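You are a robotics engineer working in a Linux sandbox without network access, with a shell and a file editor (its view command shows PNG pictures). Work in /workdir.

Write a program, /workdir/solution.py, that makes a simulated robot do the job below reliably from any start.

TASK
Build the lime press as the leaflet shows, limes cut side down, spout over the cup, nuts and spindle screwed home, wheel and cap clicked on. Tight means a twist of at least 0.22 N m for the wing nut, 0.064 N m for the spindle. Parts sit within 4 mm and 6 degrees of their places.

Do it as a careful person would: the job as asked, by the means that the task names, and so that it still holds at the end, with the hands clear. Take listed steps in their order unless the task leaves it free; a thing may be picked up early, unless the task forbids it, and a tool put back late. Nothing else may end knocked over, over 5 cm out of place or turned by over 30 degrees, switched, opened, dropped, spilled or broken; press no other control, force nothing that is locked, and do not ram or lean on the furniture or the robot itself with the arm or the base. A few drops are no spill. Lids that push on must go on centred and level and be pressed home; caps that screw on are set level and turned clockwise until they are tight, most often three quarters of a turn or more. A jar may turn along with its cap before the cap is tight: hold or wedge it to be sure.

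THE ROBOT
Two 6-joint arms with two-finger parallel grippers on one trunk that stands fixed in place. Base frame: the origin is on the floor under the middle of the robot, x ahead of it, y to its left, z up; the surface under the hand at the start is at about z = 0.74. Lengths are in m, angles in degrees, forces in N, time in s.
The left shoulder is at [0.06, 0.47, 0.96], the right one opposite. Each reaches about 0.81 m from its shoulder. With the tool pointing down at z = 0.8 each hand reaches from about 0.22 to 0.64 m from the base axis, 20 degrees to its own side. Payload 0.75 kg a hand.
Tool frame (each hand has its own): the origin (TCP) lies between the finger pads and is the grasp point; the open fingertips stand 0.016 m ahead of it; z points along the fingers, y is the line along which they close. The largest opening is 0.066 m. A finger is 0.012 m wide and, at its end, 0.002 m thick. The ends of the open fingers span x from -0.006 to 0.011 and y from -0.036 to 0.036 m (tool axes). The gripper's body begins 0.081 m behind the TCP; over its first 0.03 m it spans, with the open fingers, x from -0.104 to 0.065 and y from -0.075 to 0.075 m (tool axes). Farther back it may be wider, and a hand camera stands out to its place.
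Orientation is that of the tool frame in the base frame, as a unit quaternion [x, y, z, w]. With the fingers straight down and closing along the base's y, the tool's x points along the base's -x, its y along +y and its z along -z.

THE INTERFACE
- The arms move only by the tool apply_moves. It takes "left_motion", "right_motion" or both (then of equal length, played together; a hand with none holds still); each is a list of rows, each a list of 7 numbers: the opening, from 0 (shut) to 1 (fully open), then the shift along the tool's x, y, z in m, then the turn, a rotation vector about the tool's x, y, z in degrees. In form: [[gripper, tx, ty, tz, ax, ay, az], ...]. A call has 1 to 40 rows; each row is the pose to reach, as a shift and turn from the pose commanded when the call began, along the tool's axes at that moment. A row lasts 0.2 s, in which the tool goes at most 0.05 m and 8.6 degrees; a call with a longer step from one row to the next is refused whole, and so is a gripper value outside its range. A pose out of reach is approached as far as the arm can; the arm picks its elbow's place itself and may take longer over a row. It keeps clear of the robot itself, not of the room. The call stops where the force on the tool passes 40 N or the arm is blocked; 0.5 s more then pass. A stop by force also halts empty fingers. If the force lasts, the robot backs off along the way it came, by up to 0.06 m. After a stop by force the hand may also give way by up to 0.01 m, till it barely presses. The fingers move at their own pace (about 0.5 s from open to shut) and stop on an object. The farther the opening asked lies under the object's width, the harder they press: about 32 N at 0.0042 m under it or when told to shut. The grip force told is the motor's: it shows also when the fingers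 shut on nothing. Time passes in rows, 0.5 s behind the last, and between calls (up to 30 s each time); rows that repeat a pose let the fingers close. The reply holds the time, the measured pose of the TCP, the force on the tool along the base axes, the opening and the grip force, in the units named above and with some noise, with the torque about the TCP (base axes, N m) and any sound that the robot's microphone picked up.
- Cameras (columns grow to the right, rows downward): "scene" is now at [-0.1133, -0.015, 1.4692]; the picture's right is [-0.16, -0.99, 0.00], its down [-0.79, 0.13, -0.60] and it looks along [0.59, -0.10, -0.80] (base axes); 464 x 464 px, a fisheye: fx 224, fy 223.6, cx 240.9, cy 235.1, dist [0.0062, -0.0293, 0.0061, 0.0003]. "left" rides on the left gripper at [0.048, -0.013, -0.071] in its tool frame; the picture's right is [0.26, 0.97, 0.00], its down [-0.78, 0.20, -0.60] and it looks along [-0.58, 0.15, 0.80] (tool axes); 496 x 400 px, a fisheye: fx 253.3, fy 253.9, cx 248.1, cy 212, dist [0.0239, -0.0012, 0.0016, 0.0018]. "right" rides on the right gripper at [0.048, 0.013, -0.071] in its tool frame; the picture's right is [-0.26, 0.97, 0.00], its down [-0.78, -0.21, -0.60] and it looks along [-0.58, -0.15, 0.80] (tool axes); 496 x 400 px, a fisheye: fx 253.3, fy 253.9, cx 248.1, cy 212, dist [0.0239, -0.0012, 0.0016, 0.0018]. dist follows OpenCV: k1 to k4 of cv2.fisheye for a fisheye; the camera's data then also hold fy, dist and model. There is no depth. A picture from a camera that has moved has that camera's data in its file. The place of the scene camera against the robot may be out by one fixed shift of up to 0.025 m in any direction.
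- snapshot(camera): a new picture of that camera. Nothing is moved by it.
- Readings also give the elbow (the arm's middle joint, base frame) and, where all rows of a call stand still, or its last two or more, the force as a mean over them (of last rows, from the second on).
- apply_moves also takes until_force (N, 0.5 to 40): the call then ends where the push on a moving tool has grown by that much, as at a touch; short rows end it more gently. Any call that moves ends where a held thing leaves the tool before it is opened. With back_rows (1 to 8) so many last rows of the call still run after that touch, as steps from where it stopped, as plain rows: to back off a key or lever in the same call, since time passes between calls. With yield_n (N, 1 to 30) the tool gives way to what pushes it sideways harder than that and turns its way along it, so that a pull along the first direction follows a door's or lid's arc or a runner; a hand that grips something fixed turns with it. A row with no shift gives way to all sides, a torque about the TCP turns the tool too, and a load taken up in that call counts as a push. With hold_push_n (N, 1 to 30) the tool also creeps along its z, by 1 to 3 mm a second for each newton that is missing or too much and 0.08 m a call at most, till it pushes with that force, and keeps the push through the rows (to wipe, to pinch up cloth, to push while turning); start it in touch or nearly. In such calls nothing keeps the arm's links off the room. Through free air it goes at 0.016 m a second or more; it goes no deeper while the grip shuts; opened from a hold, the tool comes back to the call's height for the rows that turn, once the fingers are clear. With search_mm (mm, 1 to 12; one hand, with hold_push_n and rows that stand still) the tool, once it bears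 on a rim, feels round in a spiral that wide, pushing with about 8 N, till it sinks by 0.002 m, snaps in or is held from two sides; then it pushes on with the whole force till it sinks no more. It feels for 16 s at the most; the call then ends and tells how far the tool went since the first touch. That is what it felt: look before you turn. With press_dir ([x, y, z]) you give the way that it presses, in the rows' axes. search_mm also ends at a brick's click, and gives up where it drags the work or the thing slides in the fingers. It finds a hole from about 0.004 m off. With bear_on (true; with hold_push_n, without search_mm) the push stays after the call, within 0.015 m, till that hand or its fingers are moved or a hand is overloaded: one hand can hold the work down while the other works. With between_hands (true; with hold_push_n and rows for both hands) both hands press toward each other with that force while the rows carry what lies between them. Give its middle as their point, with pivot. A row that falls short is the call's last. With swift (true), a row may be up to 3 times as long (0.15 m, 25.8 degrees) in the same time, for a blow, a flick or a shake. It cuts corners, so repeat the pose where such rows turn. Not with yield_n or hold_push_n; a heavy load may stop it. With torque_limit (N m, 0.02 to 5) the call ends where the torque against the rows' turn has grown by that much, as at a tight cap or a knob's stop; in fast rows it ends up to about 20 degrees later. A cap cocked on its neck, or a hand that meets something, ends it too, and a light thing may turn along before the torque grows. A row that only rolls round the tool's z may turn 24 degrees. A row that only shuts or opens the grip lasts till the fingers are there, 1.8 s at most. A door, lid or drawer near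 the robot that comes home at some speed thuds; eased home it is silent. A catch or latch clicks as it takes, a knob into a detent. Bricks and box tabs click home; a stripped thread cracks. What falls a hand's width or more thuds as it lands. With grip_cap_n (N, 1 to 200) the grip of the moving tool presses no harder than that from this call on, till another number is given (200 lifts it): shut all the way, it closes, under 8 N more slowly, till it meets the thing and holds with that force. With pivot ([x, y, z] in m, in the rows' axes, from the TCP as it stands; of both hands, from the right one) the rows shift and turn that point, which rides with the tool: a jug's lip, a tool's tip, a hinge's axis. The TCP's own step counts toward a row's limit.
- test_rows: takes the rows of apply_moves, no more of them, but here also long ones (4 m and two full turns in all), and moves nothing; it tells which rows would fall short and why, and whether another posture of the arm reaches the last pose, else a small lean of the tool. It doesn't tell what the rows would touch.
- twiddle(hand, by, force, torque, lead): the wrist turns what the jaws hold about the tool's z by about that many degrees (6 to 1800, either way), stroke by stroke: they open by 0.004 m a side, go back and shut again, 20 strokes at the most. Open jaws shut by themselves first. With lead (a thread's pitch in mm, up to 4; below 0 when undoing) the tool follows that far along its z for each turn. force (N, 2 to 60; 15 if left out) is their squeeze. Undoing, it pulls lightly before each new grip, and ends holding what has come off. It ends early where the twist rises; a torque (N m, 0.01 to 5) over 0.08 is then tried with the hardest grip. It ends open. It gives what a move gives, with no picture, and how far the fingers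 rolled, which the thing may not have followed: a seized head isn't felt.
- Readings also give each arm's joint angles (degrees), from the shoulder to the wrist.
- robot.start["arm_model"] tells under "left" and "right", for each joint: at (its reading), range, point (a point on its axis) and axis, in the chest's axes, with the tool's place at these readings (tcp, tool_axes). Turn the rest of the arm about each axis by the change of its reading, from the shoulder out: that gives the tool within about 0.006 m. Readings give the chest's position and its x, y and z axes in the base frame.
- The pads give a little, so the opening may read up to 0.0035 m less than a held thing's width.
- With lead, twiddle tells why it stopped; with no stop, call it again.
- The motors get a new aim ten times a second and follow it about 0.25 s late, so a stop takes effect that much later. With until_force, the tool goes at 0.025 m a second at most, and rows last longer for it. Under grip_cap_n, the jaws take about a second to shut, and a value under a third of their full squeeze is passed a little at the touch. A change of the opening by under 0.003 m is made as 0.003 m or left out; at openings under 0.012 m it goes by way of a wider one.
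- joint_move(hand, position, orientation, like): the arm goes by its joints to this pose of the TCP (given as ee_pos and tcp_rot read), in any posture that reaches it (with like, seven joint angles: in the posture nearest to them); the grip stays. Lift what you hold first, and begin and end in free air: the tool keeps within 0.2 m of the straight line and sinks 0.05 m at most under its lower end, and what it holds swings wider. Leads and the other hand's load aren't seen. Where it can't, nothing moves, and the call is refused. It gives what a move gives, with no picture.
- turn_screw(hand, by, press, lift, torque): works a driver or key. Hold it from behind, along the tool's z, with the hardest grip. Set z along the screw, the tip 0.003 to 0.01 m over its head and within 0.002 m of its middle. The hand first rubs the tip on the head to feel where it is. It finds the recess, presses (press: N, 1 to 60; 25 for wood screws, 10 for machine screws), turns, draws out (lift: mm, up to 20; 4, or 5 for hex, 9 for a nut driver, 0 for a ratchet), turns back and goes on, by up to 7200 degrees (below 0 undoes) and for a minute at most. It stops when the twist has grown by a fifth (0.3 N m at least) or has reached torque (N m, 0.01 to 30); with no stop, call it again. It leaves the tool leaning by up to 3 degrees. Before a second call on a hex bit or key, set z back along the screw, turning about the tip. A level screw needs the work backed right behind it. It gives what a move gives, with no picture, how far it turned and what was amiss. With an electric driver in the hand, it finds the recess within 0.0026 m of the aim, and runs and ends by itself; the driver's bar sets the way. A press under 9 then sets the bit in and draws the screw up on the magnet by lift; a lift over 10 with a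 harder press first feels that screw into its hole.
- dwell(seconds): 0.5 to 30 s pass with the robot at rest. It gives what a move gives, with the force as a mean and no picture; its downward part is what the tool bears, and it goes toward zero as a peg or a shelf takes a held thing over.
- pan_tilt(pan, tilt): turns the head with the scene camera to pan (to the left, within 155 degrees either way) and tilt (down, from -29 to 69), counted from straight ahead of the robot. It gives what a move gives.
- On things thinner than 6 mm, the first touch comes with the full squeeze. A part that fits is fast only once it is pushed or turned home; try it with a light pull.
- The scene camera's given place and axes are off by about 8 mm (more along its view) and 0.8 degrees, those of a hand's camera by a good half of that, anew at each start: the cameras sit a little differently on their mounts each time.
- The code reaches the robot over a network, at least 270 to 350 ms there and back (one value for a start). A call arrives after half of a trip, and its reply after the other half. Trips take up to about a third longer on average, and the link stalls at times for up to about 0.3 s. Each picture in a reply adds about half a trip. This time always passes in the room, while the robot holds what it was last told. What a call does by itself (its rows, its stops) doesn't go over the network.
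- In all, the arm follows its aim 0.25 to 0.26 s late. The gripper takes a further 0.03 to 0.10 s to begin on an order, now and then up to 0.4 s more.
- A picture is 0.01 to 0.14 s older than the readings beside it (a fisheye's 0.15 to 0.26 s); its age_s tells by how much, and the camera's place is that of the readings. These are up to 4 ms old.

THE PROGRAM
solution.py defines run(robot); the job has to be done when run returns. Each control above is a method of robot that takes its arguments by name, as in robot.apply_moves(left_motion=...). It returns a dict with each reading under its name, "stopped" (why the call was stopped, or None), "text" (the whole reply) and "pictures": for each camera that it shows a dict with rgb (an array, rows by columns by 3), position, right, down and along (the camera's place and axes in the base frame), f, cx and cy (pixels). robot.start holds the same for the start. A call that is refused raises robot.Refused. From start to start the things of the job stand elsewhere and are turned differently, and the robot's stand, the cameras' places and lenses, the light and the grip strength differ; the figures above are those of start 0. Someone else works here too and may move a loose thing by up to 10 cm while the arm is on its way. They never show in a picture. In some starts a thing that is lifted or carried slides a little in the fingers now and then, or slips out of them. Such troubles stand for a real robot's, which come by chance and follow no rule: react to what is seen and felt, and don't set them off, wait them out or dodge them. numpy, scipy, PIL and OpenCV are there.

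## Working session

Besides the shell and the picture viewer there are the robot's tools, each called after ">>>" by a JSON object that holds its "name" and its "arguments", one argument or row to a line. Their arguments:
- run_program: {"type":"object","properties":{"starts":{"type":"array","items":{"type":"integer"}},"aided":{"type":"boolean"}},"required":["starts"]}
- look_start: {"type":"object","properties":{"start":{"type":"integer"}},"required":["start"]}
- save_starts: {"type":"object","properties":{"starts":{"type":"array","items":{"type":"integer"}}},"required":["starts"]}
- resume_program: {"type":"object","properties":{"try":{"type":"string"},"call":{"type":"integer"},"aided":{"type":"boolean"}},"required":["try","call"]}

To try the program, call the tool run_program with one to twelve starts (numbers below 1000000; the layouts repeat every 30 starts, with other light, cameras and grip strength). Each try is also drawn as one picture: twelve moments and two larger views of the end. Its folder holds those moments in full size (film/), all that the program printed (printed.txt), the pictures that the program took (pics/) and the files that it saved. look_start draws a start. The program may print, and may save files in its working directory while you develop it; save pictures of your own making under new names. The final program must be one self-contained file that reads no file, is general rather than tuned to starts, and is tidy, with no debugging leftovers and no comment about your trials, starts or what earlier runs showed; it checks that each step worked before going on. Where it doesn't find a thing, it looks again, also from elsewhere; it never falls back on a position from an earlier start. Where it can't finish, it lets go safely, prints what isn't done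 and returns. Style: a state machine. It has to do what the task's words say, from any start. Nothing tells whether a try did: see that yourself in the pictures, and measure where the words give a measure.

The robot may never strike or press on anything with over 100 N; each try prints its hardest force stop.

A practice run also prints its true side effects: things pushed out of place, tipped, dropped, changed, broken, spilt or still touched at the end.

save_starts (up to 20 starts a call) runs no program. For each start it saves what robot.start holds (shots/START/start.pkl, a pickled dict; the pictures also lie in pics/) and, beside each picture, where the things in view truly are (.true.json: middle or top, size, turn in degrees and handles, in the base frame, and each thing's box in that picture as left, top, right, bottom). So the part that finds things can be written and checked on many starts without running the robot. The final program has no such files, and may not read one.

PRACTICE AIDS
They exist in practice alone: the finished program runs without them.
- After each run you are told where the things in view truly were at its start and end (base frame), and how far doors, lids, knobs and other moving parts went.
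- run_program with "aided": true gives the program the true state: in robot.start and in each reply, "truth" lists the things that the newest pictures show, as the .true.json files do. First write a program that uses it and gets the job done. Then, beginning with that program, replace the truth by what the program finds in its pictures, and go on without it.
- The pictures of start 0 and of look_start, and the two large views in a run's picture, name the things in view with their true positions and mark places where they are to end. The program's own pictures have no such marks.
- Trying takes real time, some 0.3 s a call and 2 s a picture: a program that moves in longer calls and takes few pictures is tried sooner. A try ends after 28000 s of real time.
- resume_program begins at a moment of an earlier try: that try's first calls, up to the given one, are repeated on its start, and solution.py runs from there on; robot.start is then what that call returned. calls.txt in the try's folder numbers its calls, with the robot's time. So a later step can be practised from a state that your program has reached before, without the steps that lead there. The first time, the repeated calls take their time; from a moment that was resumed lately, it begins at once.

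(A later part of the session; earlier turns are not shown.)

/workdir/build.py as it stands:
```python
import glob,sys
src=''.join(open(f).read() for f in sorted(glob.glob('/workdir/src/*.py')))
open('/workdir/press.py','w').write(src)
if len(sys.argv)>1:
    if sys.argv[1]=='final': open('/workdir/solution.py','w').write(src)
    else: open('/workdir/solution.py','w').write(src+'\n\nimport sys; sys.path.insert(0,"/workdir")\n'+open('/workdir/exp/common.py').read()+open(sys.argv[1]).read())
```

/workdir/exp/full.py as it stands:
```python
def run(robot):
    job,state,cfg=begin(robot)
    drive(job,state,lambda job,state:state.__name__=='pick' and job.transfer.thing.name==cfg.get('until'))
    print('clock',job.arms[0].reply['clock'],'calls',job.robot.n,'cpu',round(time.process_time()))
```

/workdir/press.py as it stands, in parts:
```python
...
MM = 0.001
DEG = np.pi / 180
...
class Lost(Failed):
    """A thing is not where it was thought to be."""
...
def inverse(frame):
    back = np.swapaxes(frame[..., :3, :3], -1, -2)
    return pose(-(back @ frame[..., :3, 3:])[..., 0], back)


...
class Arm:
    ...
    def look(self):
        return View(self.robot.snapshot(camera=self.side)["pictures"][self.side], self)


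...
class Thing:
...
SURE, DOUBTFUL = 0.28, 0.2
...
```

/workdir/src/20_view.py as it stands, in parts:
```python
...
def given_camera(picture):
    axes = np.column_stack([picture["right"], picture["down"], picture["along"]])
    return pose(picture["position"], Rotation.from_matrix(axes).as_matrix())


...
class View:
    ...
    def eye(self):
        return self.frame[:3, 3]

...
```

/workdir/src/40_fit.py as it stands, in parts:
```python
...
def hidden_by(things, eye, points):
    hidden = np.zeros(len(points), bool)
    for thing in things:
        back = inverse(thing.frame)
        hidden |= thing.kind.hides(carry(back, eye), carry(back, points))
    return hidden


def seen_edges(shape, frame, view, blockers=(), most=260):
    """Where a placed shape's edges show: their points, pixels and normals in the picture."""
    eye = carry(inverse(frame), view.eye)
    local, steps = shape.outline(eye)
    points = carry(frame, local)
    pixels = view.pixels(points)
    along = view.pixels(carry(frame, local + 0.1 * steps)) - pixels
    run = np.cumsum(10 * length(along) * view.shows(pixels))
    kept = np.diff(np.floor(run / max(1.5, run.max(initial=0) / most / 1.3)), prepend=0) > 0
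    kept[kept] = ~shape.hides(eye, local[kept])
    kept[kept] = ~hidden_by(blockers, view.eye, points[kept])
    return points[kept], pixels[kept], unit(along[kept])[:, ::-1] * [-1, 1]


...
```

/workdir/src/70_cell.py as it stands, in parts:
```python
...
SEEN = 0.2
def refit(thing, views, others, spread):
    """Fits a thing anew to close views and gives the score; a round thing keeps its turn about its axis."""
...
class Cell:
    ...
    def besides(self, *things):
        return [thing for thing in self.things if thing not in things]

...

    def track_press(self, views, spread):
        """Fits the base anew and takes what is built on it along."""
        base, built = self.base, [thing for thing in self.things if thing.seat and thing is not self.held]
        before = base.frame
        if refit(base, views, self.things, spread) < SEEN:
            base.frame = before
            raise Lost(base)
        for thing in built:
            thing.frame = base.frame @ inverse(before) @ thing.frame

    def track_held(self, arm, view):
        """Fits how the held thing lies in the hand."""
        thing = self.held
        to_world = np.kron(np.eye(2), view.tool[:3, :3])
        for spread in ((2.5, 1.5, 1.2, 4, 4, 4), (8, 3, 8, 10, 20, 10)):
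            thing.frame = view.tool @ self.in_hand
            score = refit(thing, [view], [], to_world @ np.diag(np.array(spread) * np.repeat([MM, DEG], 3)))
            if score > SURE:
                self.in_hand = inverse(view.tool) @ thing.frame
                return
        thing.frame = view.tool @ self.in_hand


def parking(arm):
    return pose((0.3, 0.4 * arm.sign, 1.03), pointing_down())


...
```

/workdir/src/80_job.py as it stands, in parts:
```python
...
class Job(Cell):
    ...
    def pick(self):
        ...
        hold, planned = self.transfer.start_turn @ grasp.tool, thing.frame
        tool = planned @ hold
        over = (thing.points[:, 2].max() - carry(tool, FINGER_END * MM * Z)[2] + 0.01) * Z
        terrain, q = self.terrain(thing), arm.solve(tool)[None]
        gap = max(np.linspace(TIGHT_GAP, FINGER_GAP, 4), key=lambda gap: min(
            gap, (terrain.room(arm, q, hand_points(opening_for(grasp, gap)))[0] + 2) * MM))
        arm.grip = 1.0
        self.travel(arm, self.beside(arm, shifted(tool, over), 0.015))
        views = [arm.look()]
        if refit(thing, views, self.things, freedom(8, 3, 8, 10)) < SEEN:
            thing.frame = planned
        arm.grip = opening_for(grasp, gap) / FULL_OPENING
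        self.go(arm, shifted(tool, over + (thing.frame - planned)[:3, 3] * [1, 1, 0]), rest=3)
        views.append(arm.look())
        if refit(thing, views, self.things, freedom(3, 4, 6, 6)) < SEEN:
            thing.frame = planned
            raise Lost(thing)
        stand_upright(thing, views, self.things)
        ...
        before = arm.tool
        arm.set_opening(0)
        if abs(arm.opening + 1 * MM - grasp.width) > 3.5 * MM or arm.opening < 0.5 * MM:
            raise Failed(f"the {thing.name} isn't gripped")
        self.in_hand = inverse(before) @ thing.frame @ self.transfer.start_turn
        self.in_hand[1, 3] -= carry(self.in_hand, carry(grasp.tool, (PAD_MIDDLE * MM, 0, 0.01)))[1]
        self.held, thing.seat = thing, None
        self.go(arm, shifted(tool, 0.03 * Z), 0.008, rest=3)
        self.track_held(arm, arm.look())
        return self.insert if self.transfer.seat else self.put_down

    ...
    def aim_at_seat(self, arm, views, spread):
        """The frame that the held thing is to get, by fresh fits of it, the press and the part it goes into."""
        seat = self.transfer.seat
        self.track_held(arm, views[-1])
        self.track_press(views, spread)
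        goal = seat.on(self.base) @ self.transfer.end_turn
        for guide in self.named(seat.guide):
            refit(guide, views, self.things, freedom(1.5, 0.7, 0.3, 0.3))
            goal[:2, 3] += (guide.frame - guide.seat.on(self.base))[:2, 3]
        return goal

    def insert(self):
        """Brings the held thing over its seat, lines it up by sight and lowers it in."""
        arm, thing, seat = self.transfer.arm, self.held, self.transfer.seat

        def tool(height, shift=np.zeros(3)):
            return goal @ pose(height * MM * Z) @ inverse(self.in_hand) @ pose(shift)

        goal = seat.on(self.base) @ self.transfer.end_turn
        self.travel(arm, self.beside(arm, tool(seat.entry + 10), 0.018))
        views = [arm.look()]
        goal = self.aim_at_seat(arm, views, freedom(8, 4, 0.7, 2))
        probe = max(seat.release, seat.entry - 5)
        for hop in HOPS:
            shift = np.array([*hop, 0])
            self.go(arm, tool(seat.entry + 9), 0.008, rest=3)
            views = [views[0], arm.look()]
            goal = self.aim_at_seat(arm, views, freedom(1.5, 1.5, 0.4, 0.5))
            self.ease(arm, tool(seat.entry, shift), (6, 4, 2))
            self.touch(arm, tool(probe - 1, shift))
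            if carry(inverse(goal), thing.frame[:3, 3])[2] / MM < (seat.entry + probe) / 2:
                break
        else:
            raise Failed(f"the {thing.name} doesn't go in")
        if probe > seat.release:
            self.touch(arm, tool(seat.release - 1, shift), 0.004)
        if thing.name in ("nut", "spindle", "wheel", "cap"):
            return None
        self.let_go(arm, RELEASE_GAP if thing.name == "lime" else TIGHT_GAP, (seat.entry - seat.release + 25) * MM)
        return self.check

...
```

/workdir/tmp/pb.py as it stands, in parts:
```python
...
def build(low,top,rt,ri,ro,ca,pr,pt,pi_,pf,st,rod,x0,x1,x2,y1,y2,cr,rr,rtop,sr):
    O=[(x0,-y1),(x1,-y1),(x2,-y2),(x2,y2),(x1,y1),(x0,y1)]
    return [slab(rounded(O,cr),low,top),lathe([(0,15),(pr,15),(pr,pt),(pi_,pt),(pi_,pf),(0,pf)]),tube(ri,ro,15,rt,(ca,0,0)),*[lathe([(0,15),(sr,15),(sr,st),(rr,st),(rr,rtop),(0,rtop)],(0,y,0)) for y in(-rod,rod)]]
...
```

View /workdir/tmp/a.png

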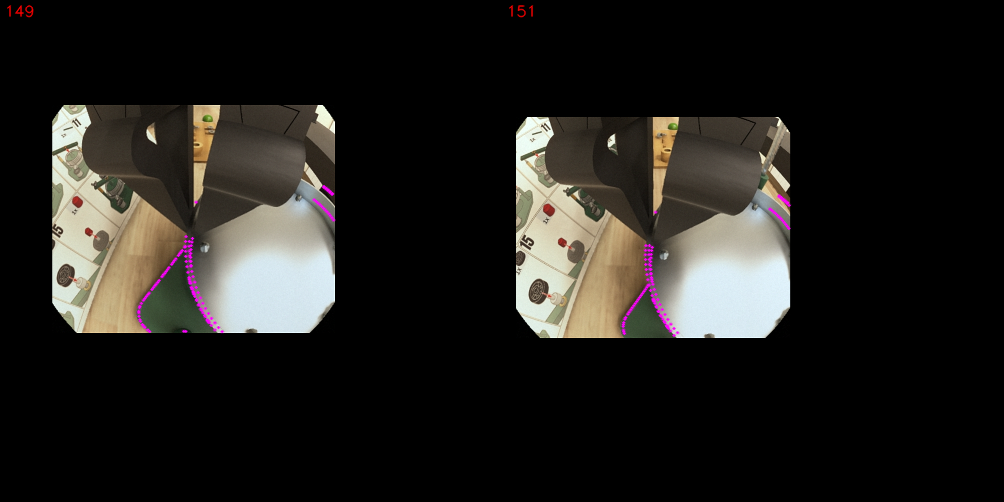

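```bash
cd /workdir && cat src/20_view.py src/60_plan.py
```

```text
# ---------------------------------------------------------------- pictures

def given_camera(picture):
    axes = np.column_stack([picture["right"], picture["down"], picture["along"]])
    return pose(picture["position"], Rotation.from_matrix(axes).as_matrix())


def above(value, limit, width):
    """A soft step from 0 to 1."""
    return np.clip(0.5 + (value - limit) / width, 0, 1)


def tints(image, window):
    """How well each pixel fits each colour, from 0 to 1; the window spans the surroundings, in pixels."""
    image = np.clip(image, 0, 255).astype(np.uint8)
    red, green, blue = np.log(image + np.float32(8)).transpose(2, 0, 1)
    usual = np.log(cv2.medianBlur(image, window | 1) + np.float32(8)).transpose(2, 0, 1)
    warm, yellow, dark = red - green, green - blue, usual[0] - red
    unlike = np.maximum(above(dark, 0.14, 0.16), above(usual[0] - usual[2] - red + blue, 0.14, 0.16))
    greenish, dull = above(-warm, 0.08, 0.15), above(0.17, np.abs(warm - 0.13), 0.1) * above(-yellow, -0.45, 0.2)
    return {"green": greenish * above(-yellow, -0.85, 0.3), "lime": greenish * above(yellow, 0.8, 0.3),
            "red": above(warm, 0.7, 0.3), "brass": above(warm, 0.03, 0.1) * above(yellow, 0.95, 0.4),
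            "black": dull * above(dark, 0.6, 0.5), "steel": dull * unlike,
            "wood": above(warm, 0.14, 0.1) * above(yellow, 0.48, 0.2),
            "white": above(-yellow, -0.1, 0.1) * above(red, 5.2, 0.3),
            "paper": above(-warm, -0.1, 0.08) * above(-yellow, -0.3, 0.15) * (1 - greenish)}


def edge_tensor(image):
    """The colour gradient's structure tensor (xx, xy, yy), scaled by the brightness around."""
    image = cv2.GaussianBlur(image.astype(np.float32), (0, 0), 0.6)
    scale = 1 / (cv2.GaussianBlur(image.mean(2), (0, 0), 4) + 60)
    across, down = (cv2.Scharr(image, -1, *order) / 32 * scale[..., None] for order in ((1, 0), (0, 1)))
    return np.stack([(across * across).mean(2), (across * down).mean(2), (down * down).mean(2)], -1)


class View:
    """A fisheye picture with the pose of its camera."""

    def __init__(self, picture, arm=None):
        self.rgb = np.asarray(picture["rgb"], np.uint8)
        self.focal = np.array([picture["f"], picture["fy"]])
        self.centre = np.array([picture["cx"], picture["cy"]])
        self.dist = np.array(picture["dist"])
        self.arm, self.frame = arm, given_camera(picture)
        if arm:
            self.motor, self.opening = arm.motor.copy(), arm.opening
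            self.locate()

    def locate(self):
        self.tool = self.arm.tool_at(self.arm.true_angles(self.motor))
        self.frame = self.tool @ self.arm.mount

    @property
    def eye(self):
        return self.frame[:3, 3]

    def stretch(self, angle):
        square, k = angle * angle, self.dist
        return 1 + square * (k[0] + square * (k[1] + square * (k[2] + square * k[3])))

    def pixels(self, points, frame=None):
        frame = self.frame if frame is None else frame
        local = (points - frame[:3, 3]) @ frame[:3, :3]
        across = np.hypot(local[..., 0], local[..., 1]) + 1e-12
        angle = np.minimum(np.arctan2(across, local[..., 2]), 1.5)
        return self.centre + self.focal * local[..., :2] * (angle * self.stretch(angle) / across)[..., None]

    def local_rays(self, pixels):
        flat = (pixels - self.centre) / self.focal
        bent = angle = length(flat)
        for _ in range(5):
            angle = bent / self.stretch(angle)
        return np.concatenate([unit(flat) * np.sin(angle)[..., None], np.cos(angle)[..., None]], -1)

    def on_level(self, pixels, height):
        rays = self.local_rays(np.asarray(pixels, float)) @ self.frame[:3, :3].T
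        return self.eye + rays * (height - self.eye[2]) / np.minimum(rays[..., 2:], -1e-3)

    def sample(self, image, pixels):
        """Bilinear values of an image at pixels of shape (rows, columns, 2)."""
        return cv2.remap(image, pixels.astype(np.float32), None, cv2.INTER_LINEAR)

    @cached_property
    def gradients(self):
        return edge_tensor(self.rgb)

    @cached_property
    def tints(self):
        return tints(self.rgb, 71)

    def edge_strength(self, pixels, normals, offsets):
        """From 0 to 1, how plain an edge runs across each normal at each offset along it."""
        scan = pixels[:, None] + normals[:, None] * offsets[:, None]
        xx, xy, yy = cv2.split(cv2.remap(self.gradients, scan.astype(np.float32), None, cv2.INTER_CUBIC))
        nx, ny = normals.T[..., None]
        across = np.maximum(nx * nx * xx + 2 * nx * ny * xy + ny * ny * yy, 0)
        strength = np.maximum(np.sqrt(across) - np.sqrt(np.maximum(xx + yy - across, 0)), 0)
        return strength / (strength + 0.03)

    def shows(self, pixels):
        columns, rows = np.clip(np.round(pixels), 0, np.array(self.clear_mask.shape[::-1]) - 1).astype(int).T
        return self.clear_mask[rows, columns] > 0

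    @cached_property
    def clear_mask(self):
        """Where neither the lens's rim nor a finger is."""
        rows, columns = self.rgb.shape[:2]
        mask = np.zeros((rows, columns), np.uint8)
        cv2.circle(mask, tuple(np.round(self.centre).astype(int).tolist()), int(self.focal[0] * 1.06), 1, -1)
        mask[:2] = mask[-2:] = mask[:, :2] = mask[:, -2:] = 0
        if self.arm:
            cover = np.zeros_like(mask)
            for side, piece in itertools.product((1, -1), FINGER_PIECES):
                corners = on_finger(piece, side, self.opening)
                dense = np.concatenate([np.linspace(a, b, 6) for a, b in itertools.combinations(corners, 2)])
                cv2.fillConvexPoly(cover, cv2.convexHull(self.pixels(dense, self.arm.mount).astype(np.int32)), 1)
            mask[cv2.dilate(cover, np.ones((5, 5), np.uint8)) > 0] = 0
        return mask


# Finger outlines in mm and tool axes, y counted from the fingertip's inner face.
FINGER_EDGES = [[(-1.27, -0.05, 16), (-25.21, 6.66, -50)],
                [(9.0, 0, 16), (-1.27, -0.05, 16)],
                [(8.38, 2.25, 16), (16.67, 19.92, -25)]]
FINGER_PIECES = [[(-1.3, 0, 16), (9, 0, 16), (8.4, 2.3, 16), (-1.3, 2.3, 16), (-29, 7.7, -60), (-29, 24, -60),
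                  (21, 5.5, -40), (19.5, 26, -40)],
                 [(21, 5.5, -40), (19.5, 26, -40), (33, 7, -52), (33, 26, -52), (33, 7.5, -66), (33, 26, -66),
                  (-29, 7.7, -60), (-29, 26, -60), (0, 9, -90), (0, 26, -90)]]


def on_finger(points_mm, side, opening):
    return (np.array(points_mm) * MM + [0, opening / 2, 0]) * [1, side, 1]


# ---------------------------------------------------------------- keeping clear

def skin(sections, spacing):
    """Points (m) on a solid given in mm by its cross-sections: z, least and most x, least and most y."""
    sections, points = np.array(sections, float), []
    for z in np.linspace(sections[0, 0], sections[-1, 0], int(np.ptp(sections[:, 0]) / spacing) + 2):
        x0, x1, y0, y1 = (np.interp(-z, -sections[:, 0], column) for column in sections[:, 1:].T)
        xs, ys = (np.linspace(low, high, int((high - low) / 9) + 2) for low, high in ((x0, x1), (y0, y1)))
        points += [(x, y, z) for x in xs for y in ys if z == sections[0, 0] or x in (x0, x1) or y in (y0, y1)]
    return np.array(points) * MM


FINGER = skin([(16, -1.3, 9, 0, 2.3), (-36, -21, 23, 5, 25), (-50, -26, 28, 6, 26), (-70, -23, 23, 6, 26)], 6)
GRIPPER = np.concatenate([skin(sections, 12) for sections in (
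    [(-70, -26, 26, -80, 80), (-104, -26, 26, -80, 80)], [(-68, 30, 62, -27, 27), (-82, 30, 70, -27, 27)],
    [(-91, -95, -30, -27, 27), (-108, -109, -30, -27, 27), (-135, -111, -30, -27, 27)],
    [(-128, -38, 38, -38, 38), (-210, -38, 38, -38, 38)])])
MARGINS = np.array([0, 2, 4, 7, 11, 18])
MAP_CORNER, MAP_SIZE = np.array([0, -0.85]), (960, 1800)


def hand_points(opening):
    finger = FINGER + [0, opening / 2, 0]
    return np.concatenate([finger, finger * [1, -1, 1], GRIPPER])


def map_cells(points):
    return tuple(np.clip((points[..., k] - MAP_CORNER[k]) / MM + 0.5, 0, MAP_SIZE[k] - 1).astype(np.int32)
                 for k in range(2))


def height_map(things):
    """The height of the things over the table in cells of a millimetre, in steps of a tenth."""
    heights = np.zeros(MAP_SIZE, np.int16)
    for thing in things:
        points = np.concatenate([thing.points, carry(thing.frame, thing.kind.edge_points)])
        own, cells = np.zeros_like(heights), map_cells(points)
        np.maximum.at(own, cells, ((points[:, 2] - TABLE) / MM * 10).astype(np.int16))
        window = tuple(slice(max(cell.min() - 35, 0), cell.max() + 35) for cell in cells)
        kernel = np.ones((int(3 * thing.kind.spacing / MM) | 1,) * 2, np.uint8)
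        heights[window] = np.maximum(heights[window], cv2.morphologyEx(own[window], cv2.MORPH_CLOSE, kernel))
    return heights


def widened(image, by):
    return cv2.dilate(image, cv2.getStructuringElement(cv2.MORPH_ELLIPSE, (2 * by + 1, 2 * by + 1)))


class Terrain:
    """What stands on the table and the robot's own trunk, as height maps widened by several margins."""

    def __init__(self, things, arms):
        heights = height_map(things)
        heights[:175] = np.maximum(heights[:175], 1050)
        for arm in arms:
            cv2.circle(heights, tuple(int(cell) for cell in map_cells(arm.shoulder)[::-1]), 110, 2700, -1)
        self.maps = [heights]
        for step in np.diff(MARGINS):
            self.maps.append(widened(self.maps[-1], int(step)))

    def gaps(self, points, level=0):
        """How high points are over what lies under them."""
        return points[..., 2] - TABLE - self.maps[level][map_cells(points)] * (MM / 10)

    def room(self, arm, q, points):
        """The widest margin (mm) that points riding on the tool have in each posture, or -1."""
        elbow, wrist, _, tools = chain(arm.shoulder, q)
        along, across = np.array(list(itertools.product(np.linspace(0, 0.6, 8), (-0.025, 0, 0.025)))).T[..., None]
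        sideways = unit(np.cross(elbow - wrist, Z))
        forearm = wrist[:, None] + along * (elbow - wrist)[:, None] + across * sideways[:, None] - 0.05 * Z
        room = np.full(len(q), -1)
        for first in range(0, len(q), 1000):
            left = np.arange(first, min(first + 1000, len(q)))
            left = left[self.gaps(forearm[left], -1).min(1) > 0]
            placed = carry(tools[left].astype(np.float32), points).astype(np.float32)
            for level, margin in enumerate(MARGINS):
                clear = self.gaps(placed, level).min(1, initial=1) > -1.2 * MM
                left, placed = left[clear], placed[clear]
                room[left] = margin
        return room


def raised(arm, q, height):
    """The posture with the tool at a height, drawn toward the shoulder as far as the reach demands."""
    tool = arm.tool_at(q)
    tool[2, 3] = max(height, tool[2, 3])
    wrist = tool[:3, 3] - HAND * tool[:3, 2] - arm.shoulder
    most = np.sqrt(max(max(WRIST_REACH, length(chain(arm.shoulder, q)[1] - arm.shoulder)) ** 2 - wrist[2] ** 2, 0))
    tool[:2, 3] -= unit(wrist[:2]) * max(length(wrist[:2]) - most, 0)
    up = arm.solve(tool)
    up[5] = q[5] + wrap(up[5] - q[5])
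    return np.clip(up, np.minimum(JOINT_LOW, q), np.maximum(JOINT_HIGH, q))


def joint_line(arm, start, end, step=0.028):
    """Postures between two, the first left out."""
    tools = arm.tool_at(np.linspace(start, end, 9))
    way = length(np.diff(tools[:, :3, 3], axis=0)).sum()
    swing = length(rotation_vector(np.swapaxes(tools[:-1, :3, :3], 1, 2) @ tools[1:, :3, :3])).sum()
    return np.linspace(start, end, int(max(way / step, swing / (7 * DEG))) + 2)[1:]


def route(arm, start, goal, terrain, points):
    """Postures that take points riding on the tool up, over whatever is in the way, and down to a goal."""
    heights = [arm.tool_at(q)[2, 3] for q in (start, goal)]
    for level in max(heights) + np.array([0, 0.025, 0.05, 0.08, 0.11, 0.15, 0.19, 0.24, 0.3]):
        up, down = ([raised(arm, q, z) for z in np.linspace(low, level, int((level - low) / 0.025) + 2)]
                    for q, low in zip((start, goal), heights))
        if np.isnan([up[-1], down[-1]]).any():
            break
        across = joint_line(arm, up[-1], down[-1], 0.015)
        lowest = terrain.gaps(carry(arm.tool_at(across), points), -1).min()
        if lowest > 14 * MM and terrain.room(arm, np.array([*up[1:], *across, *down[1:]]), points).min() >= 0:
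            rise, fall = (leg[1:] if level > low + 2 * MM else [] for leg, low in zip((up, down), heights))
            return np.array([*rise, *rise[-1:], *joint_line(arm, up[-1], down[-1]), *fall[::-1], goal])
    raise Failed(f"the {arm.side} arm has no free way")


# ---------------------------------------------------------------- planning transfers

FINGER_GAP, TIGHT_GAP, RELEASE_GAP = 7 * MM, 3.5 * MM, 2 * MM


def opening_for(grasp, gap=FINGER_GAP):
    return min(grasp.width + 2 * gap, FULL_OPENING)


def posture_cost(arm, tools, rise):
    """How awkward it is for an arm to come down by a height onto tool poses."""
    q, above_q = arm.solve(tools), arm.solve(shifted(tools, rise * Z))
    margin = np.minimum(joint_margin(q), joint_margin(above_q)) / DEG
    lean = angle_between(tools[..., :3, 2], -Z) / DEG
    cost = (np.maximum(20 - margin, 0) / 10) ** 2 + (lean / 40) ** 2 + (q[..., 3] / 1.5) ** 2 + (q[..., 5] / 4) ** 2
    return q, np.where(margin > 2, cost, np.inf)


def grasp_costs(arm, name, frames, terrain, gap=TIGHT_GAP, rise=0.04):
    """For each frame of a part and each grasp, the least cost over the part's symmetries, and that symmetry."""
    grasps = GRASPS[name]
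    tools = frames[:, None, None] @ symmetries(name)[:, None] @ np.array([grasp.tool for grasp in grasps])
    costs = np.full(tools.shape[:3], np.inf)
    slant = np.abs(tools[..., 2, 1])
    usable = (tools[..., 2, 2] < -0.45) & (slant < np.where(np.arange(len(frames)) == 0, 0.75, 0.1)[:, None, None])
    for index, grasp in enumerate(grasps):
        chosen = usable[:, :, index]
        q, cost = posture_cost(arm, tools[:, :, index][chosen], rise)
        able = np.isfinite(cost)
        room = terrain.room(arm, q[able], hand_points(opening_for(grasp, gap)))
        cost[able] += np.where(room < 0, np.inf, 16 / (room + 2.0))
        costs[:, :, index][chosen] = cost + grasp.cost + (slant[:, :, index][chosen] / 0.3) ** 2
    return costs.min(1), costs.argmin(1)


def staging_frames(thing, arms, taken, area):
    """Ways to put a thing down for a while: where both arms reach, near the building arm, and near the thing."""
    kind, taken = thing.kind, taken.copy()
    (x0, x1), (y0, y1) = map_cells(area)
    taken[:x0] = taken[x1:] = taken[:, :y0] = taken[:, y1:] = True
    free = cv2.distanceTransform((~taken).astype(np.uint8), cv2.DIST_L2, 3) * MM
    spots = np.array(list(itertools.product(*[np.arange(low, high, 0.02) for low, high in area.T])))
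    shapes = []
    for rest in kind.rests[thing.name == "spindle":]:
        sweep = 2 * np.pi / (len(symmetries(thing.name)) if rest[2, 2] > 0.99 else 1)
        shapes += [kind.resting(turn(Z, yaw) @ rest, np.zeros(2))
                   for yaw in np.arange(0, sweep - DEG, min(sweep / 12, 30 * DEG) if sweep > 1 else 1)]
    shapes, shifts = np.array(shapes), np.column_stack([spots, np.zeros(len(spots))])
    outlines = carry(shapes, kind.points[::len(kind.points) // 120 + 1])
    spare = np.array([free[map_cells(outline + shifts[:, None])].min(1) for outline in outlines])
    roomiest = np.where(spare.max(0) > 0.013, np.minimum(spare.max(0), 0.04), -np.inf)
    reach = np.array([length(spots - arm.shoulder[:2]) for arm in arms])
    away, chosen = length(spots - thing.middle[:2]), set()
    for rank, count in ((reach.max(0), 7), (np.abs(reach[0] - 0.42) + 0.3 * away, 4),
                        (away + np.maximum(reach.min(0) - 0.5, 0), 3)):
        rank = rank - 1.5 * roomiest
        for _ in range(count):
            chosen.add(index := rank.argmin())
            rank[length(spots - spots[index]) < 0.03] += 1
    frames = [shifted(shape, shifts[index]) for index in chosen for shape in shapes[spare[:, index] > 0.013]]
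    return np.array(frames).reshape(-1, 4, 4)


@dataclass
class Transfer:
    """One arm takes a thing by a grasp and puts it down; the turns pick among the thing's symmetries."""
    arm: Arm
    thing: Thing
    grasp: Grasp
    start_turn: np.ndarray
    goal: np.ndarray = None
    seat: Seat = None
    end_turn: np.ndarray = None


def plan_transfer(thing, seat, base, arms, terrain, staging, at_once=True):
    """The first of the cheapest transfers that bring a thing to its seat, by way of staging frames if need be."""
    name, grasps, turns = thing.name, GRASPS[thing.name], symmetries(thing.name)
    frames = np.concatenate([thing.frame[None], staging])
    seating = np.array([grasp.seating for grasp in grasps])
    goal = seat.on(base)
    last, last_turn = grasp_costs(arms[0], name, shifted(goal, Z * seat.release * MM)[None], terrain, RELEASE_GAP,
                                  (25 + seat.entry - seat.release) * MM)
    last = last[0] + seating if at_once else seating
    costs, best_turns = zip(*[grasp_costs(arm, name, frames, terrain) for arm in arms])
    direct = costs[0] + last
    remaining = direct.min(1)
    moves = np.array([(cost[:, None] + cost).min(-1) for cost in costs]) + 5
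    moves += 2 * length(frames[:, None, :3, 3] - frames[:, :3, 3])
    moves[:, :, 0] = np.inf
    for _ in range(2):
        remaining = np.minimum(remaining, (moves + remaining).min((0, 2)))
    first = moves[:, 0] + remaining
    if at_once and direct[0].min() <= first.min() and np.isfinite(direct[0].min()):
        g = direct[0].argmin()
        return Transfer(arms[0], thing, grasps[g], turns[best_turns[0][0, g]], None, seat, turns[last_turn[0, g]])
    if not np.isfinite(first.min()):
        raise Failed(f"no hand can bring the {name} to its place")
    a, f = np.unravel_index(first.argmin(), first.shape)
    g = (costs[a][0] + costs[a][f]).argmin()
    return Transfer(arms[a], thing, grasps[g], turns[best_turns[a][0, g]], frames[f] @ turns[best_turns[a][f, g]])


# ---------------------------------------------------------------- planning where the base stands

ROD_HOLD = 168


def base_awkwardness(frames, arm):
    """How far the building arm is from easy reach of a base; infinite where it can't work on it."""
    spots = carry(frames, np.array([(0, 0, 0), (0, -POST_SPAN, 0), (0, POST_SPAN, 0), (CUP_AHEAD, 0, 0)]) * MM)
    reach = length(spots[..., :2] - arm.shoulder[:2])
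    spare = np.minimum(np.array([0.515, 0.53, 0.53, 0.57]) - reach, reach - 0.27).min(-1)
    return np.where(spare > 0, (np.maximum(0.05 - spare, 0) / 0.02) ** 2, np.inf)


def slide(start, end, count=12):
    """Frames of the base on its way over the table."""
    share = np.linspace(0, 1, count)
    swing = wrap(bearing(end[:3, 0]) - bearing(start[:3, 0]))
    return pose(start[:3, 3] + share[:, None] * (end - start)[:3, 3], turn(Z, share * swing) @ start[:3, :3])


def swept(frames, points):
    """Which points the base's plate passes over on its way, with a margin that grows along it."""
    corners = np.array(rounded(BASE_OUTLINE, 25))[::3] * MM
    normals = unit(np.roll(corners, -1, 0) - corners)[:, ::-1] * [1, -1]
    inside = np.zeros(len(points), bool)
    for back, margin in zip(inverse(frames), np.linspace(4 * MM, 18 * MM, len(frames))):
        inside |= (carry(back, points)[:, :2] @ normals.T - (corners * normals).sum(1)).max(1) < margin
    return inside


def swept_cells(frames):
    cells = np.argwhere(np.ones((MAP_SIZE[0] // 4, MAP_SIZE[1] // 4))) * 4 * MM + MAP_CORNER + 2 * MM
    inside = swept(frames, np.column_stack([cells, np.full(len(cells), TABLE)]))
    return np.kron(inside.reshape(MAP_SIZE[0] // 4, -1), np.ones((4, 4), bool))


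def rod_holds(frames, arms, terrain):
    """The cost, and for each arm the tool's pose in the base's frame, of the best two-handed hold along a way."""
    options = []
    for arm in arms:
        holds = np.array([pose((0, y * MM, 0)) @ grasp.tool for y in POSTS
                          for grasp in pinches((0, 0, ROD_HOLD), 7.6, 8, (35, 45, 55), yaws=range(0, 360, 15))])
        q, cost = posture_cost(arm, frames[::len(frames) // 4, None] @ holds, 0.045)
        cost = cost.max(0)
        for index in np.flatnonzero(np.isfinite(cost)):
            if terrain.room(arm, q[:, index], hand_points(0.03)).min() < MARGINS[-2]:
                cost[index] = np.inf
        options.append([(cost[index], holds[index]) for index in np.argsort(cost)[:12] if np.isfinite(cost[index])])
    hand = hand_points(0.03)[::6]
    for (a, first), (b, second) in sorted(itertools.product(*options), key=lambda pair: pair[0][0] + pair[1][0]):
        if length(carry(first, hand)[:, None] - carry(second, hand)).min() > 0.035:
            return a + b, (first, second)
    return np.inf, None


def plan_drag(base, things, arms, area):
    """Frames that take the base to where the left arm can build on it, with the least to clear out of the way."""
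    grid = np.array(list(itertools.product(np.arange(0.28, 0.6, 0.015), np.arange(0, 0.4, 0.015),
                                           np.arange(-90, 91, 10) * DEG)))
    ends = pose(np.column_stack([grid[:, :2], np.full(len(grid), base.frame[2, 3])]),
                turn(Z, grid[:, 2]) @ base.frame[:3, :3])
    rods = carry(ends, np.array([(0, y, 0) for y in POSTS]) * MM)
    stretch = np.maximum(length(rods[..., :2] - arms[1].shoulder[:2]).min(1) - 0.67, 0)
    crowding = np.maximum(0.115 - rods[..., 1].min(1), 0)
    cost = (base_awkwardness(ends, arms[0]) + (stretch / 0.025) ** 2 + (crowding / 0.025) ** 2
            + 12 * length(grid[:, :2] - base.frame[:2, 3]) + 1.5 * grid[:, 2] ** 2)
    cost[carry(ends, base.kind.corners[::9])[..., 0].min(1) < area[0, 0] - 0.005] = np.inf
    others = [thing for thing in things if thing is not base]
    outlines = [thing.points[::len(thing.points) // 150 + 1] for thing in others]
    owners = np.repeat(np.arange(len(others)), [len(outline) for outline in outlines])
    tolls = np.array([np.inf if thing.name in FIXTURES else 2 for thing in others])
    tried = [index for index in np.argsort(cost)[:500] if np.isfinite(cost[index])]
    for index in tried:
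        cost[index] += tolls[np.unique(owners[swept(slide(base.frame, ends[index]), np.concatenate(outlines))])].sum()
    terrain = Terrain([thing for thing in others if thing.name in FIXTURES], arms)
    for index in sorted(tried, key=lambda index: cost[index])[:40]:
        frames = slide(base.frame, ends[index])
        if np.isfinite(cost[index]) and rod_holds(frames, arms, terrain)[0] < 9:
            return frames
    raise Failed("there is no way to bring the base within reach")
```

```bash
cd /workdir && tail -12 runs/020_start0/calls.txt; head -5 runs/020_start0/calls.txt; wc -l runs/020_start0/calls.txt; cat dev.py; cat tr.py
```

```text
140 316.1 s apply_moves
141 317.3 s apply_moves
142 320.0 s apply_moves
143 321.4 s apply_moves
144 323.0 s apply_moves
145 324.4 s apply_moves
146 326.6 s apply_moves
147 326.9 s snapshot
148 335.5 s apply_moves
149 335.8 s snapshot
150 338.3 s apply_moves
151 338.6 s snapshot
1 1.9 s joint_move
2 3.5 s joint_move
3 5.5 s apply_moves
4 5.8 s snapshot
5 9.2 s apply_moves
151 runs/020_start0/calls.txt
"""exploration helpers"""
import numpy as np, pickle, time
from scipy.spatial.transform import Rotation as Rot
np.set_printoptions(precision=4,suppress=True,linewidth=170)
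SH={'left':np.array([0.06,0.47,0.96]),'right':np.array([0.06,-0.47,0.96])}
LO=np.radians([-175,-104,2,-175,-105,-175]);HI=np.radians([175,70,178,175,126,175])
def rz(a): c,s=np.cos(a),np.sin(a);return np.array([[c,-s,0],[s,c,0],[0,0,1.]])
def ry(a): c,s=np.cos(a),np.sin(a);return np.array([[c,0,s],[0,1.,0],[-s,0,c]])
def rx(a): c,s=np.cos(a),np.sin(a);return np.array([[1.,0,0],[0,c,-s],[0,s,c]])
def sgn(h): return np.array([-1,1,1,-1,1,-1.]) if h=='left' else np.ones(6)
def chain(h,q):
    R=rz(q[0]);p=SH[h].copy();P=[p];A=[np.array([0,0,1.])]
    P.append(p);A.append(R[:,1]);R=R@ry(q[1])
    p=p+R@[0.05955,0,0.3];P.append(p);A.append(R[:,1]);R=R@ry(q[2])
    p=p+R@[0,0,0.3];P.append(p);A.append(R[:,2]);R=R@rz(q[3])
    P.append(p);A.append(R[:,1]);R=R@ry(q[4])
    P.append(p);A.append(R[:,2]);R=R@rz(q[5])
    return np.array(P),np.array(A),p+R@[0,0,0.1997],R
def fk(h,q): return chain(h,q)[2:]
def ik(h,p,R,near=None):
    w=p-R[:,2]*0.1997-SH[h];q0=np.arctan2(w[1],w[0]);r=np.hypot(w[0],w[1]);L=np.hypot(0.05955,0.3);b=np.arctan2(0.05955,0.3)
    c=(r*r+w[2]**2-L*L-0.09)/(2*L*0.3)
    if abs(c)>1: return None
    e=np.arccos(c);q1=np.arctan2(r,w[2])-np.arctan2(0.3*np.sin(e),L+0.3*np.cos(e))-b;q2=e+b
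    M=(rz(q0)@ry(q1+q2)).T@R
    out=[]
    for s in (1,-1):
        q4=s*np.arccos(np.clip(M[2,2],-1,1));q3=np.arctan2(s*M[1,2],s*M[0,2]);q5=np.arctan2(s*M[2,1],-s*M[2,0])
        q=np.array([q0,q1,q2,q3,q4,q5])
        if (q>=LO).all() and (q<=HI).all(): out.append(q)
    if not out: return None
    ref=np.zeros(6) if near is None else near
    return min(out,key=lambda q:np.abs(q-ref)[3:].sum()+(0 if near is not None else 3*abs(q[3])))
def qread(h,r): return np.radians(np.delete(r[h+'_joint angles'],2))*sgn(h)
def pread(h,r): return np.array(r[h+'_ee_pos']),Rot.from_quat(r[h+'_tcp_rot']).as_matrix()
DOWN=np.diag([-1.,1,-1])
def Rd(yaw=0,pitch=0,roll=0): return rz(np.radians(yaw))@ry(-np.radians(pitch))@rx(np.radians(roll))@DOWN
def rv(R): return Rot.from_matrix(R).as_rotvec(degrees=True)
class Log:
    def __init__(s,robot): s.r=robot;s.start=robot.start;s.Refused=robot.Refused;s.f=open('log.pkl','wb');s.n=0;s.put('start',{},robot.start)
    def put(s,name,kw,r):
        r=dict(r);r['pictures']={c:{k:v for k,v in p.items() if k!='rgb'} for c,p in r.get('pictures',{}).items()}
        pickle.dump((s.n,name,kw,r),s.f);s.f.flush()
    def __getattr__(s,name):
        def f(**kw):
            s.n+=1
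            r=getattr(s.r,name)(**kw);s.put(name,kw,r);return r
        return f
def readlog(d):
    out=[];f=open(d+'/log.pkl','rb')
    while True:
        try: out.append(pickle.load(f))
        except EOFError: return out
class Arm:
    def __init__(s,robot,h):
        s.robot=robot;s.h=h;s.r=robot.start;s.p,s.R=pread(h,s.r);s.g=1.0
    def jm(s,p,R,like=None):
        kw={}
        q=ik(s.h,np.array(p),R)
        if q is not None: kw['like']=[float(x) for x in np.insert(np.degrees(q*sgn(s.h)),2,0)]
        s.r=s.robot.joint_move(hand=s.h,position=[float(x) for x in p],orientation=[float(x) for x in Rot.from_matrix(R).as_quat()],**kw)
        s.p,s.R=np.array(p,float),R;return s.r
    def rows(s,poses,**kw):
        rows=[[float(x) for x in (s.g,*(s.R.T@(p-s.p)),*rv(s.R.T@R))] for p,R in poses]
        s.r=s.robot.apply_moves(**{s.h+'_motion':rows},**kw);s.p,s.R=poses[-1]
        if s.r['stopped']: print('STOP',s.r['stopped'])
        return s.r
    def go(s,p=None,R=None,g=None,step=0.035,hold=1,**kw):
        p=s.p if p is None else np.array(p,float);R=s.R if R is None else R
        if g is not None: s.g=g
        w=Rot.from_matrix(s.R.T@R).as_rotvec();n=int(max(1,np.ceil(np.linalg.norm(p-s.p)/step),np.ceil(np.degrees(np.linalg.norm(w))/8)))
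        return s.rows([(s.p+(p-s.p)*t,s.R@Rot.from_rotvec(w*t).as_matrix()) for t in [(i+1)/n for i in range(n)]+[1]*hold],**kw)
    def snap(s): return s.robot.snapshot(camera=s.h)['pictures'][s.h]
    def err(s):
        p,R=pread(s.h,s.r);return (p-s.p)*1000,rv(R@s.R.T)
CAMP={'left':np.array([0.048,-0.013,-0.071]),'right':np.array([0.048,0.013,-0.071])}
def look(h,tgt,dist,R,ray=None):
    ray=np.array([-0.35,0.1*(1 if h=='left' else -1),0.93]) if ray is None else np.array(ray);ray=ray/np.linalg.norm(ray)
    return np.array(tgt)-R@(ray*dist+CAMP[h])
def hit(c,uv,z):
    uv=np.atleast_2d(uv).astype(float);x=(uv[:,0]-c['cx'])/c['f'];y=(uv[:,1]-c['cy'])/c['fy'];d=np.hypot(x,y)+1e-12;th=d.copy();k=c['dist']
    for _ in range(6): t2=th*th;th=d/(1+t2*(k[0]+t2*(k[1]+t2*(k[2]+t2*k[3]))))
    v=np.stack([np.sin(th)*x/d,np.sin(th)*y/d,np.cos(th)],-1)@np.array([c['right'],c['down'],c['along']])
    if z is None: return v
    return np.array(c['position'])+v*((z-c['position'][2])/v[:,2:3])
def rundir(k):
    import glob
    return sorted(glob.glob(f'/workdir/runs/{k}*'))[0]
def snaps(k):
    """list of dict(n, cam, file, c, r=last readings)"""
    import glob
    d=rundir(k);fs=sorted([f for f in glob.glob(d+'/pics/*.png') if not f.split('/')[-1].startswith('000_')],key=lambda f:int(f.split('/')[-1].split('_')[0]))
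    out=[];last=None;i=0
    for n,name,kw,r in readlog(d):
        if 'clock' in r: last=r
        if name=='snapshot':
            cam=kw['camera'];assert cam in fs[i]
            out.append(dict(n=n,cam=cam,file=fs[i],c=r['pictures'][cam],r=last));i+=1
    return out
CLASSES={}
def klass(n): return CLASSES[n]
"""python3 tr.py RUN [lo hi] : trace summary or a range of calls"""
import sys,dev
L=open(dev.rundir(sys.argv[1])+'/trace.txt').read().split('\n')
if len(sys.argv)>2:
    lo,hi=int(sys.argv[2]),int(sys.argv[3]) if len(sys.argv)>3 else 1e9;n=0
    for l in L:
        if l[:1].isdigit(): n=int(l.split()[0])
        if lo<=n<=hi and l: print(' '.join(l.split())[:200])
else:
    out=''
    for l in L:
        w=l.split()
        if not w: continue
        if not l[:1].isdigit(): out+='\n'+l
        elif w[2]=='STATE':
            if w[3]=='pick': out+=f'\n{w[0]} '+' '.join(w[4:])
            elif w[3]!='choose': out+=f' |{w[0]} {w[3]}'
        elif w[2] in('CHECK','PRINT','NOTE') or 'missing' in l: out+=' '+' '.join(w[2:])
        elif 'TOUCH' in l: out+='.'
        if "['" in l and 'missing' not in l: out+=' '+l[l.index("['"):][:70]
    print(out)
```

```bash
cd /workdir && python3 - <<'E'
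import re
def sub(f,a,b,c=1):
    s=open(f).read();assert a in s,(f,a);open(f,'w').write(s.replace(a,b) if c==0 else s.replace(a,b,c))
sub('src/20_view.py',"self.arm, self.frame = arm, given_camera(picture)","self.arm, self.frame, self.load = arm, given_camera(picture), []")
sub('src/40_fit.py',"hidden_by(blockers, view.eye","hidden_by([*blockers, *view.load], view.eye")
s=open('src/70_cell.py').read()
i=s.index("    def track_press");j=s.index("def parking")
s=s[:i]+'''    def track_press(self, views, spread):
        """Fits the base anew and takes what is built on it along; a held part may hide too much of it for that."""
        base, built = self.base, [thing for thing in self.things if thing.seat]
        before = base.frame
        if refit(base, views, self.besides(self.held), spread) < SEEN:
            base.frame = before
            if not self.held:
                raise Lost(base)
        for thing in built:
            thing.frame = base.frame @ inverse(before) @ thing.frame

    def look_past_held(self, arm):
        """A picture, by which it is fitted how the held thing lies in the hand."""
        thing, view = self.held, arm.look()
        to_world = np.kron(np.eye(2), view.tool[:3, :3])
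        for spread in ((2.5, 1.5, 1.2, 4, 4, 4), (8, 3, 8, 10, 20, 10)):
            thing.frame = view.tool @ self.in_hand
            if refit(thing, [view], [], to_world @ np.diag(np.array(spread) * np.repeat([MM, DEG], 3))) > SURE:
                self.in_hand = inverse(view.tool) @ thing.frame
                break
        thing.frame = view.tool @ self.in_hand
        view.load = [Thing(thing.name, thing.frame)]
        return view


'''+s[j:]
open('src/70_cell.py','w').write(s)
f='src/80_job.py'
sub(f,"self.track_held(arm, arm.look())","self.look_past_held(arm)",0)
sub(f,"        self.track_held(arm, views[-1])\n","")
sub(f,"refit(guide, views, self.things,","refit(guide, views, self.besides(self.held),")
sub(f,"        views = [arm.look()]\n        goal = self.aim_at_seat","        views = [self.look_past_held(arm)]\n        goal = self.aim_at_seat")
sub(f,"views = [views[0], arm.look()]","views = [views[0], self.look_past_held(arm)]")
E
cat > ed.py <<'E'
def sub(f,a,b,c=1):
    f='/workdir/'+f;s=open(f).read();assert a in s,(f,a);open(f,'w').write(s.replace(a,b) if c==0 else s.replace(a,b,c))
def span(f,a,b,new):
    f='/workdir/'+f;s=open(f).read();i=s.index(a);j=s.index(b,i+1) if b else len(s);open(f,'w').write(s[:i]+new+s[j:])
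E
cat > cfg.sh <<'E'
echo "$1" > /workdir/tmp/cfg.json; cd /workdir && python3 build.py ${2:-exp/full.py}
E
bash cfg.sh '{"resume":["020",147],"until":"nut"}'
```

```text
(no output)
```

>>> {"name": "resume_program", "arguments": {
  "try": "020_start0",
  "call": 147
}}

```text
start 0: the program ran to its end; ended at 592 s after 144 calls; force stops 0; side effects: sp lime is still touched; picture: runs/021_start0/film.png
truly, at the start (base frame, m): screw press base middle [0.397, 0.083, 0.837], turned -88.0 degrees; juice cup middle [0.22, -0.076, 0.76], turned 32.0 degrees; pip strainer middle [0.262, 0.252, 0.751], turned -103.0 degrees; juice pan middle [0.433, 0.302, 0.754], turned -85.0 degrees; slotted press ring middle [0.464, 0.468, 0.765], turned 86.0 degrees; brass sieve middle [0.311, 0.543, 0.752], turned -69.0 degrees; lime half middle [0.226, 0.108, 0.753], turned 24.0 degrees; lime half middle [0.223, -0.21, 0.761], turned 65.0 degrees; lime half middle [0.446, -0.39, 0.753], turned 23.0 degrees; press plate middle [0.237, 0.391, 0.759], turned -97.0 degrees; crossbar middle [0.365, -0.211, 0.75], turned -90.0 degrees; brass sleeve middle [0.54, 0.011, 0.765], turned 100.0 degrees; washer middle [0.447, -0.22, 0.757], turned -90.0 degrees; brass sleeve middle [0.316, -0.175, 0.765], turned 30.0 degrees; washer middle [0.447, -0.26, 0.757], turned -90.0 degrees; wing nut middle [0.369, -0.455, 0.748], turned -150.0 degrees
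truly, at the end (base frame, m): screw press base middle [0.426, 0.213, 0.837], turned -123.0 degrees; juice cup middle [0.368, 0.251, 0.774], turned -6.0 degrees; pip strainer middle [0.369, 0.252, 0.794], turned -91.0 degrees; juice pan middle [0.449, 0.198, 0.82], turned -126.0 degrees; slotted press ring middle [0.462, 0.189, 0.841], turned 3.0 degrees; brass sieve middle [0.462, 0.189, 0.828], turned -162.0 degrees; lime half middle [0.437, 0.205, 0.833], turned 26.0 degrees; lime half middle [0.223, -0.21, 0.761], turned 65.0 degrees; lime half middle [0.446, -0.39, 0.753], turned 23.0 degrees; press plate middle [0.237, 0.391, 0.759], turned -97.0 degrees; crossbar middle [0.365, -0.211, 0.75], turned -90.0 degrees; washer middle [0.447, -0.22, 0.757], turned -90.0 degrees; brass sleeve middle [0.316, -0.175, 0.765], turned 30.0 degrees; wing nut middle [0.369, -0.455, 0.748], turned -150.0 degrees; spindle middle [0.646, -0.313, 0.753], turned -89.0 degrees; hand wheel middle [0.229, -0.385, 0.748], turned 62.0 degrees
pick: the lime isn't gripped
clock 591.5 calls 291 cpu 19
```

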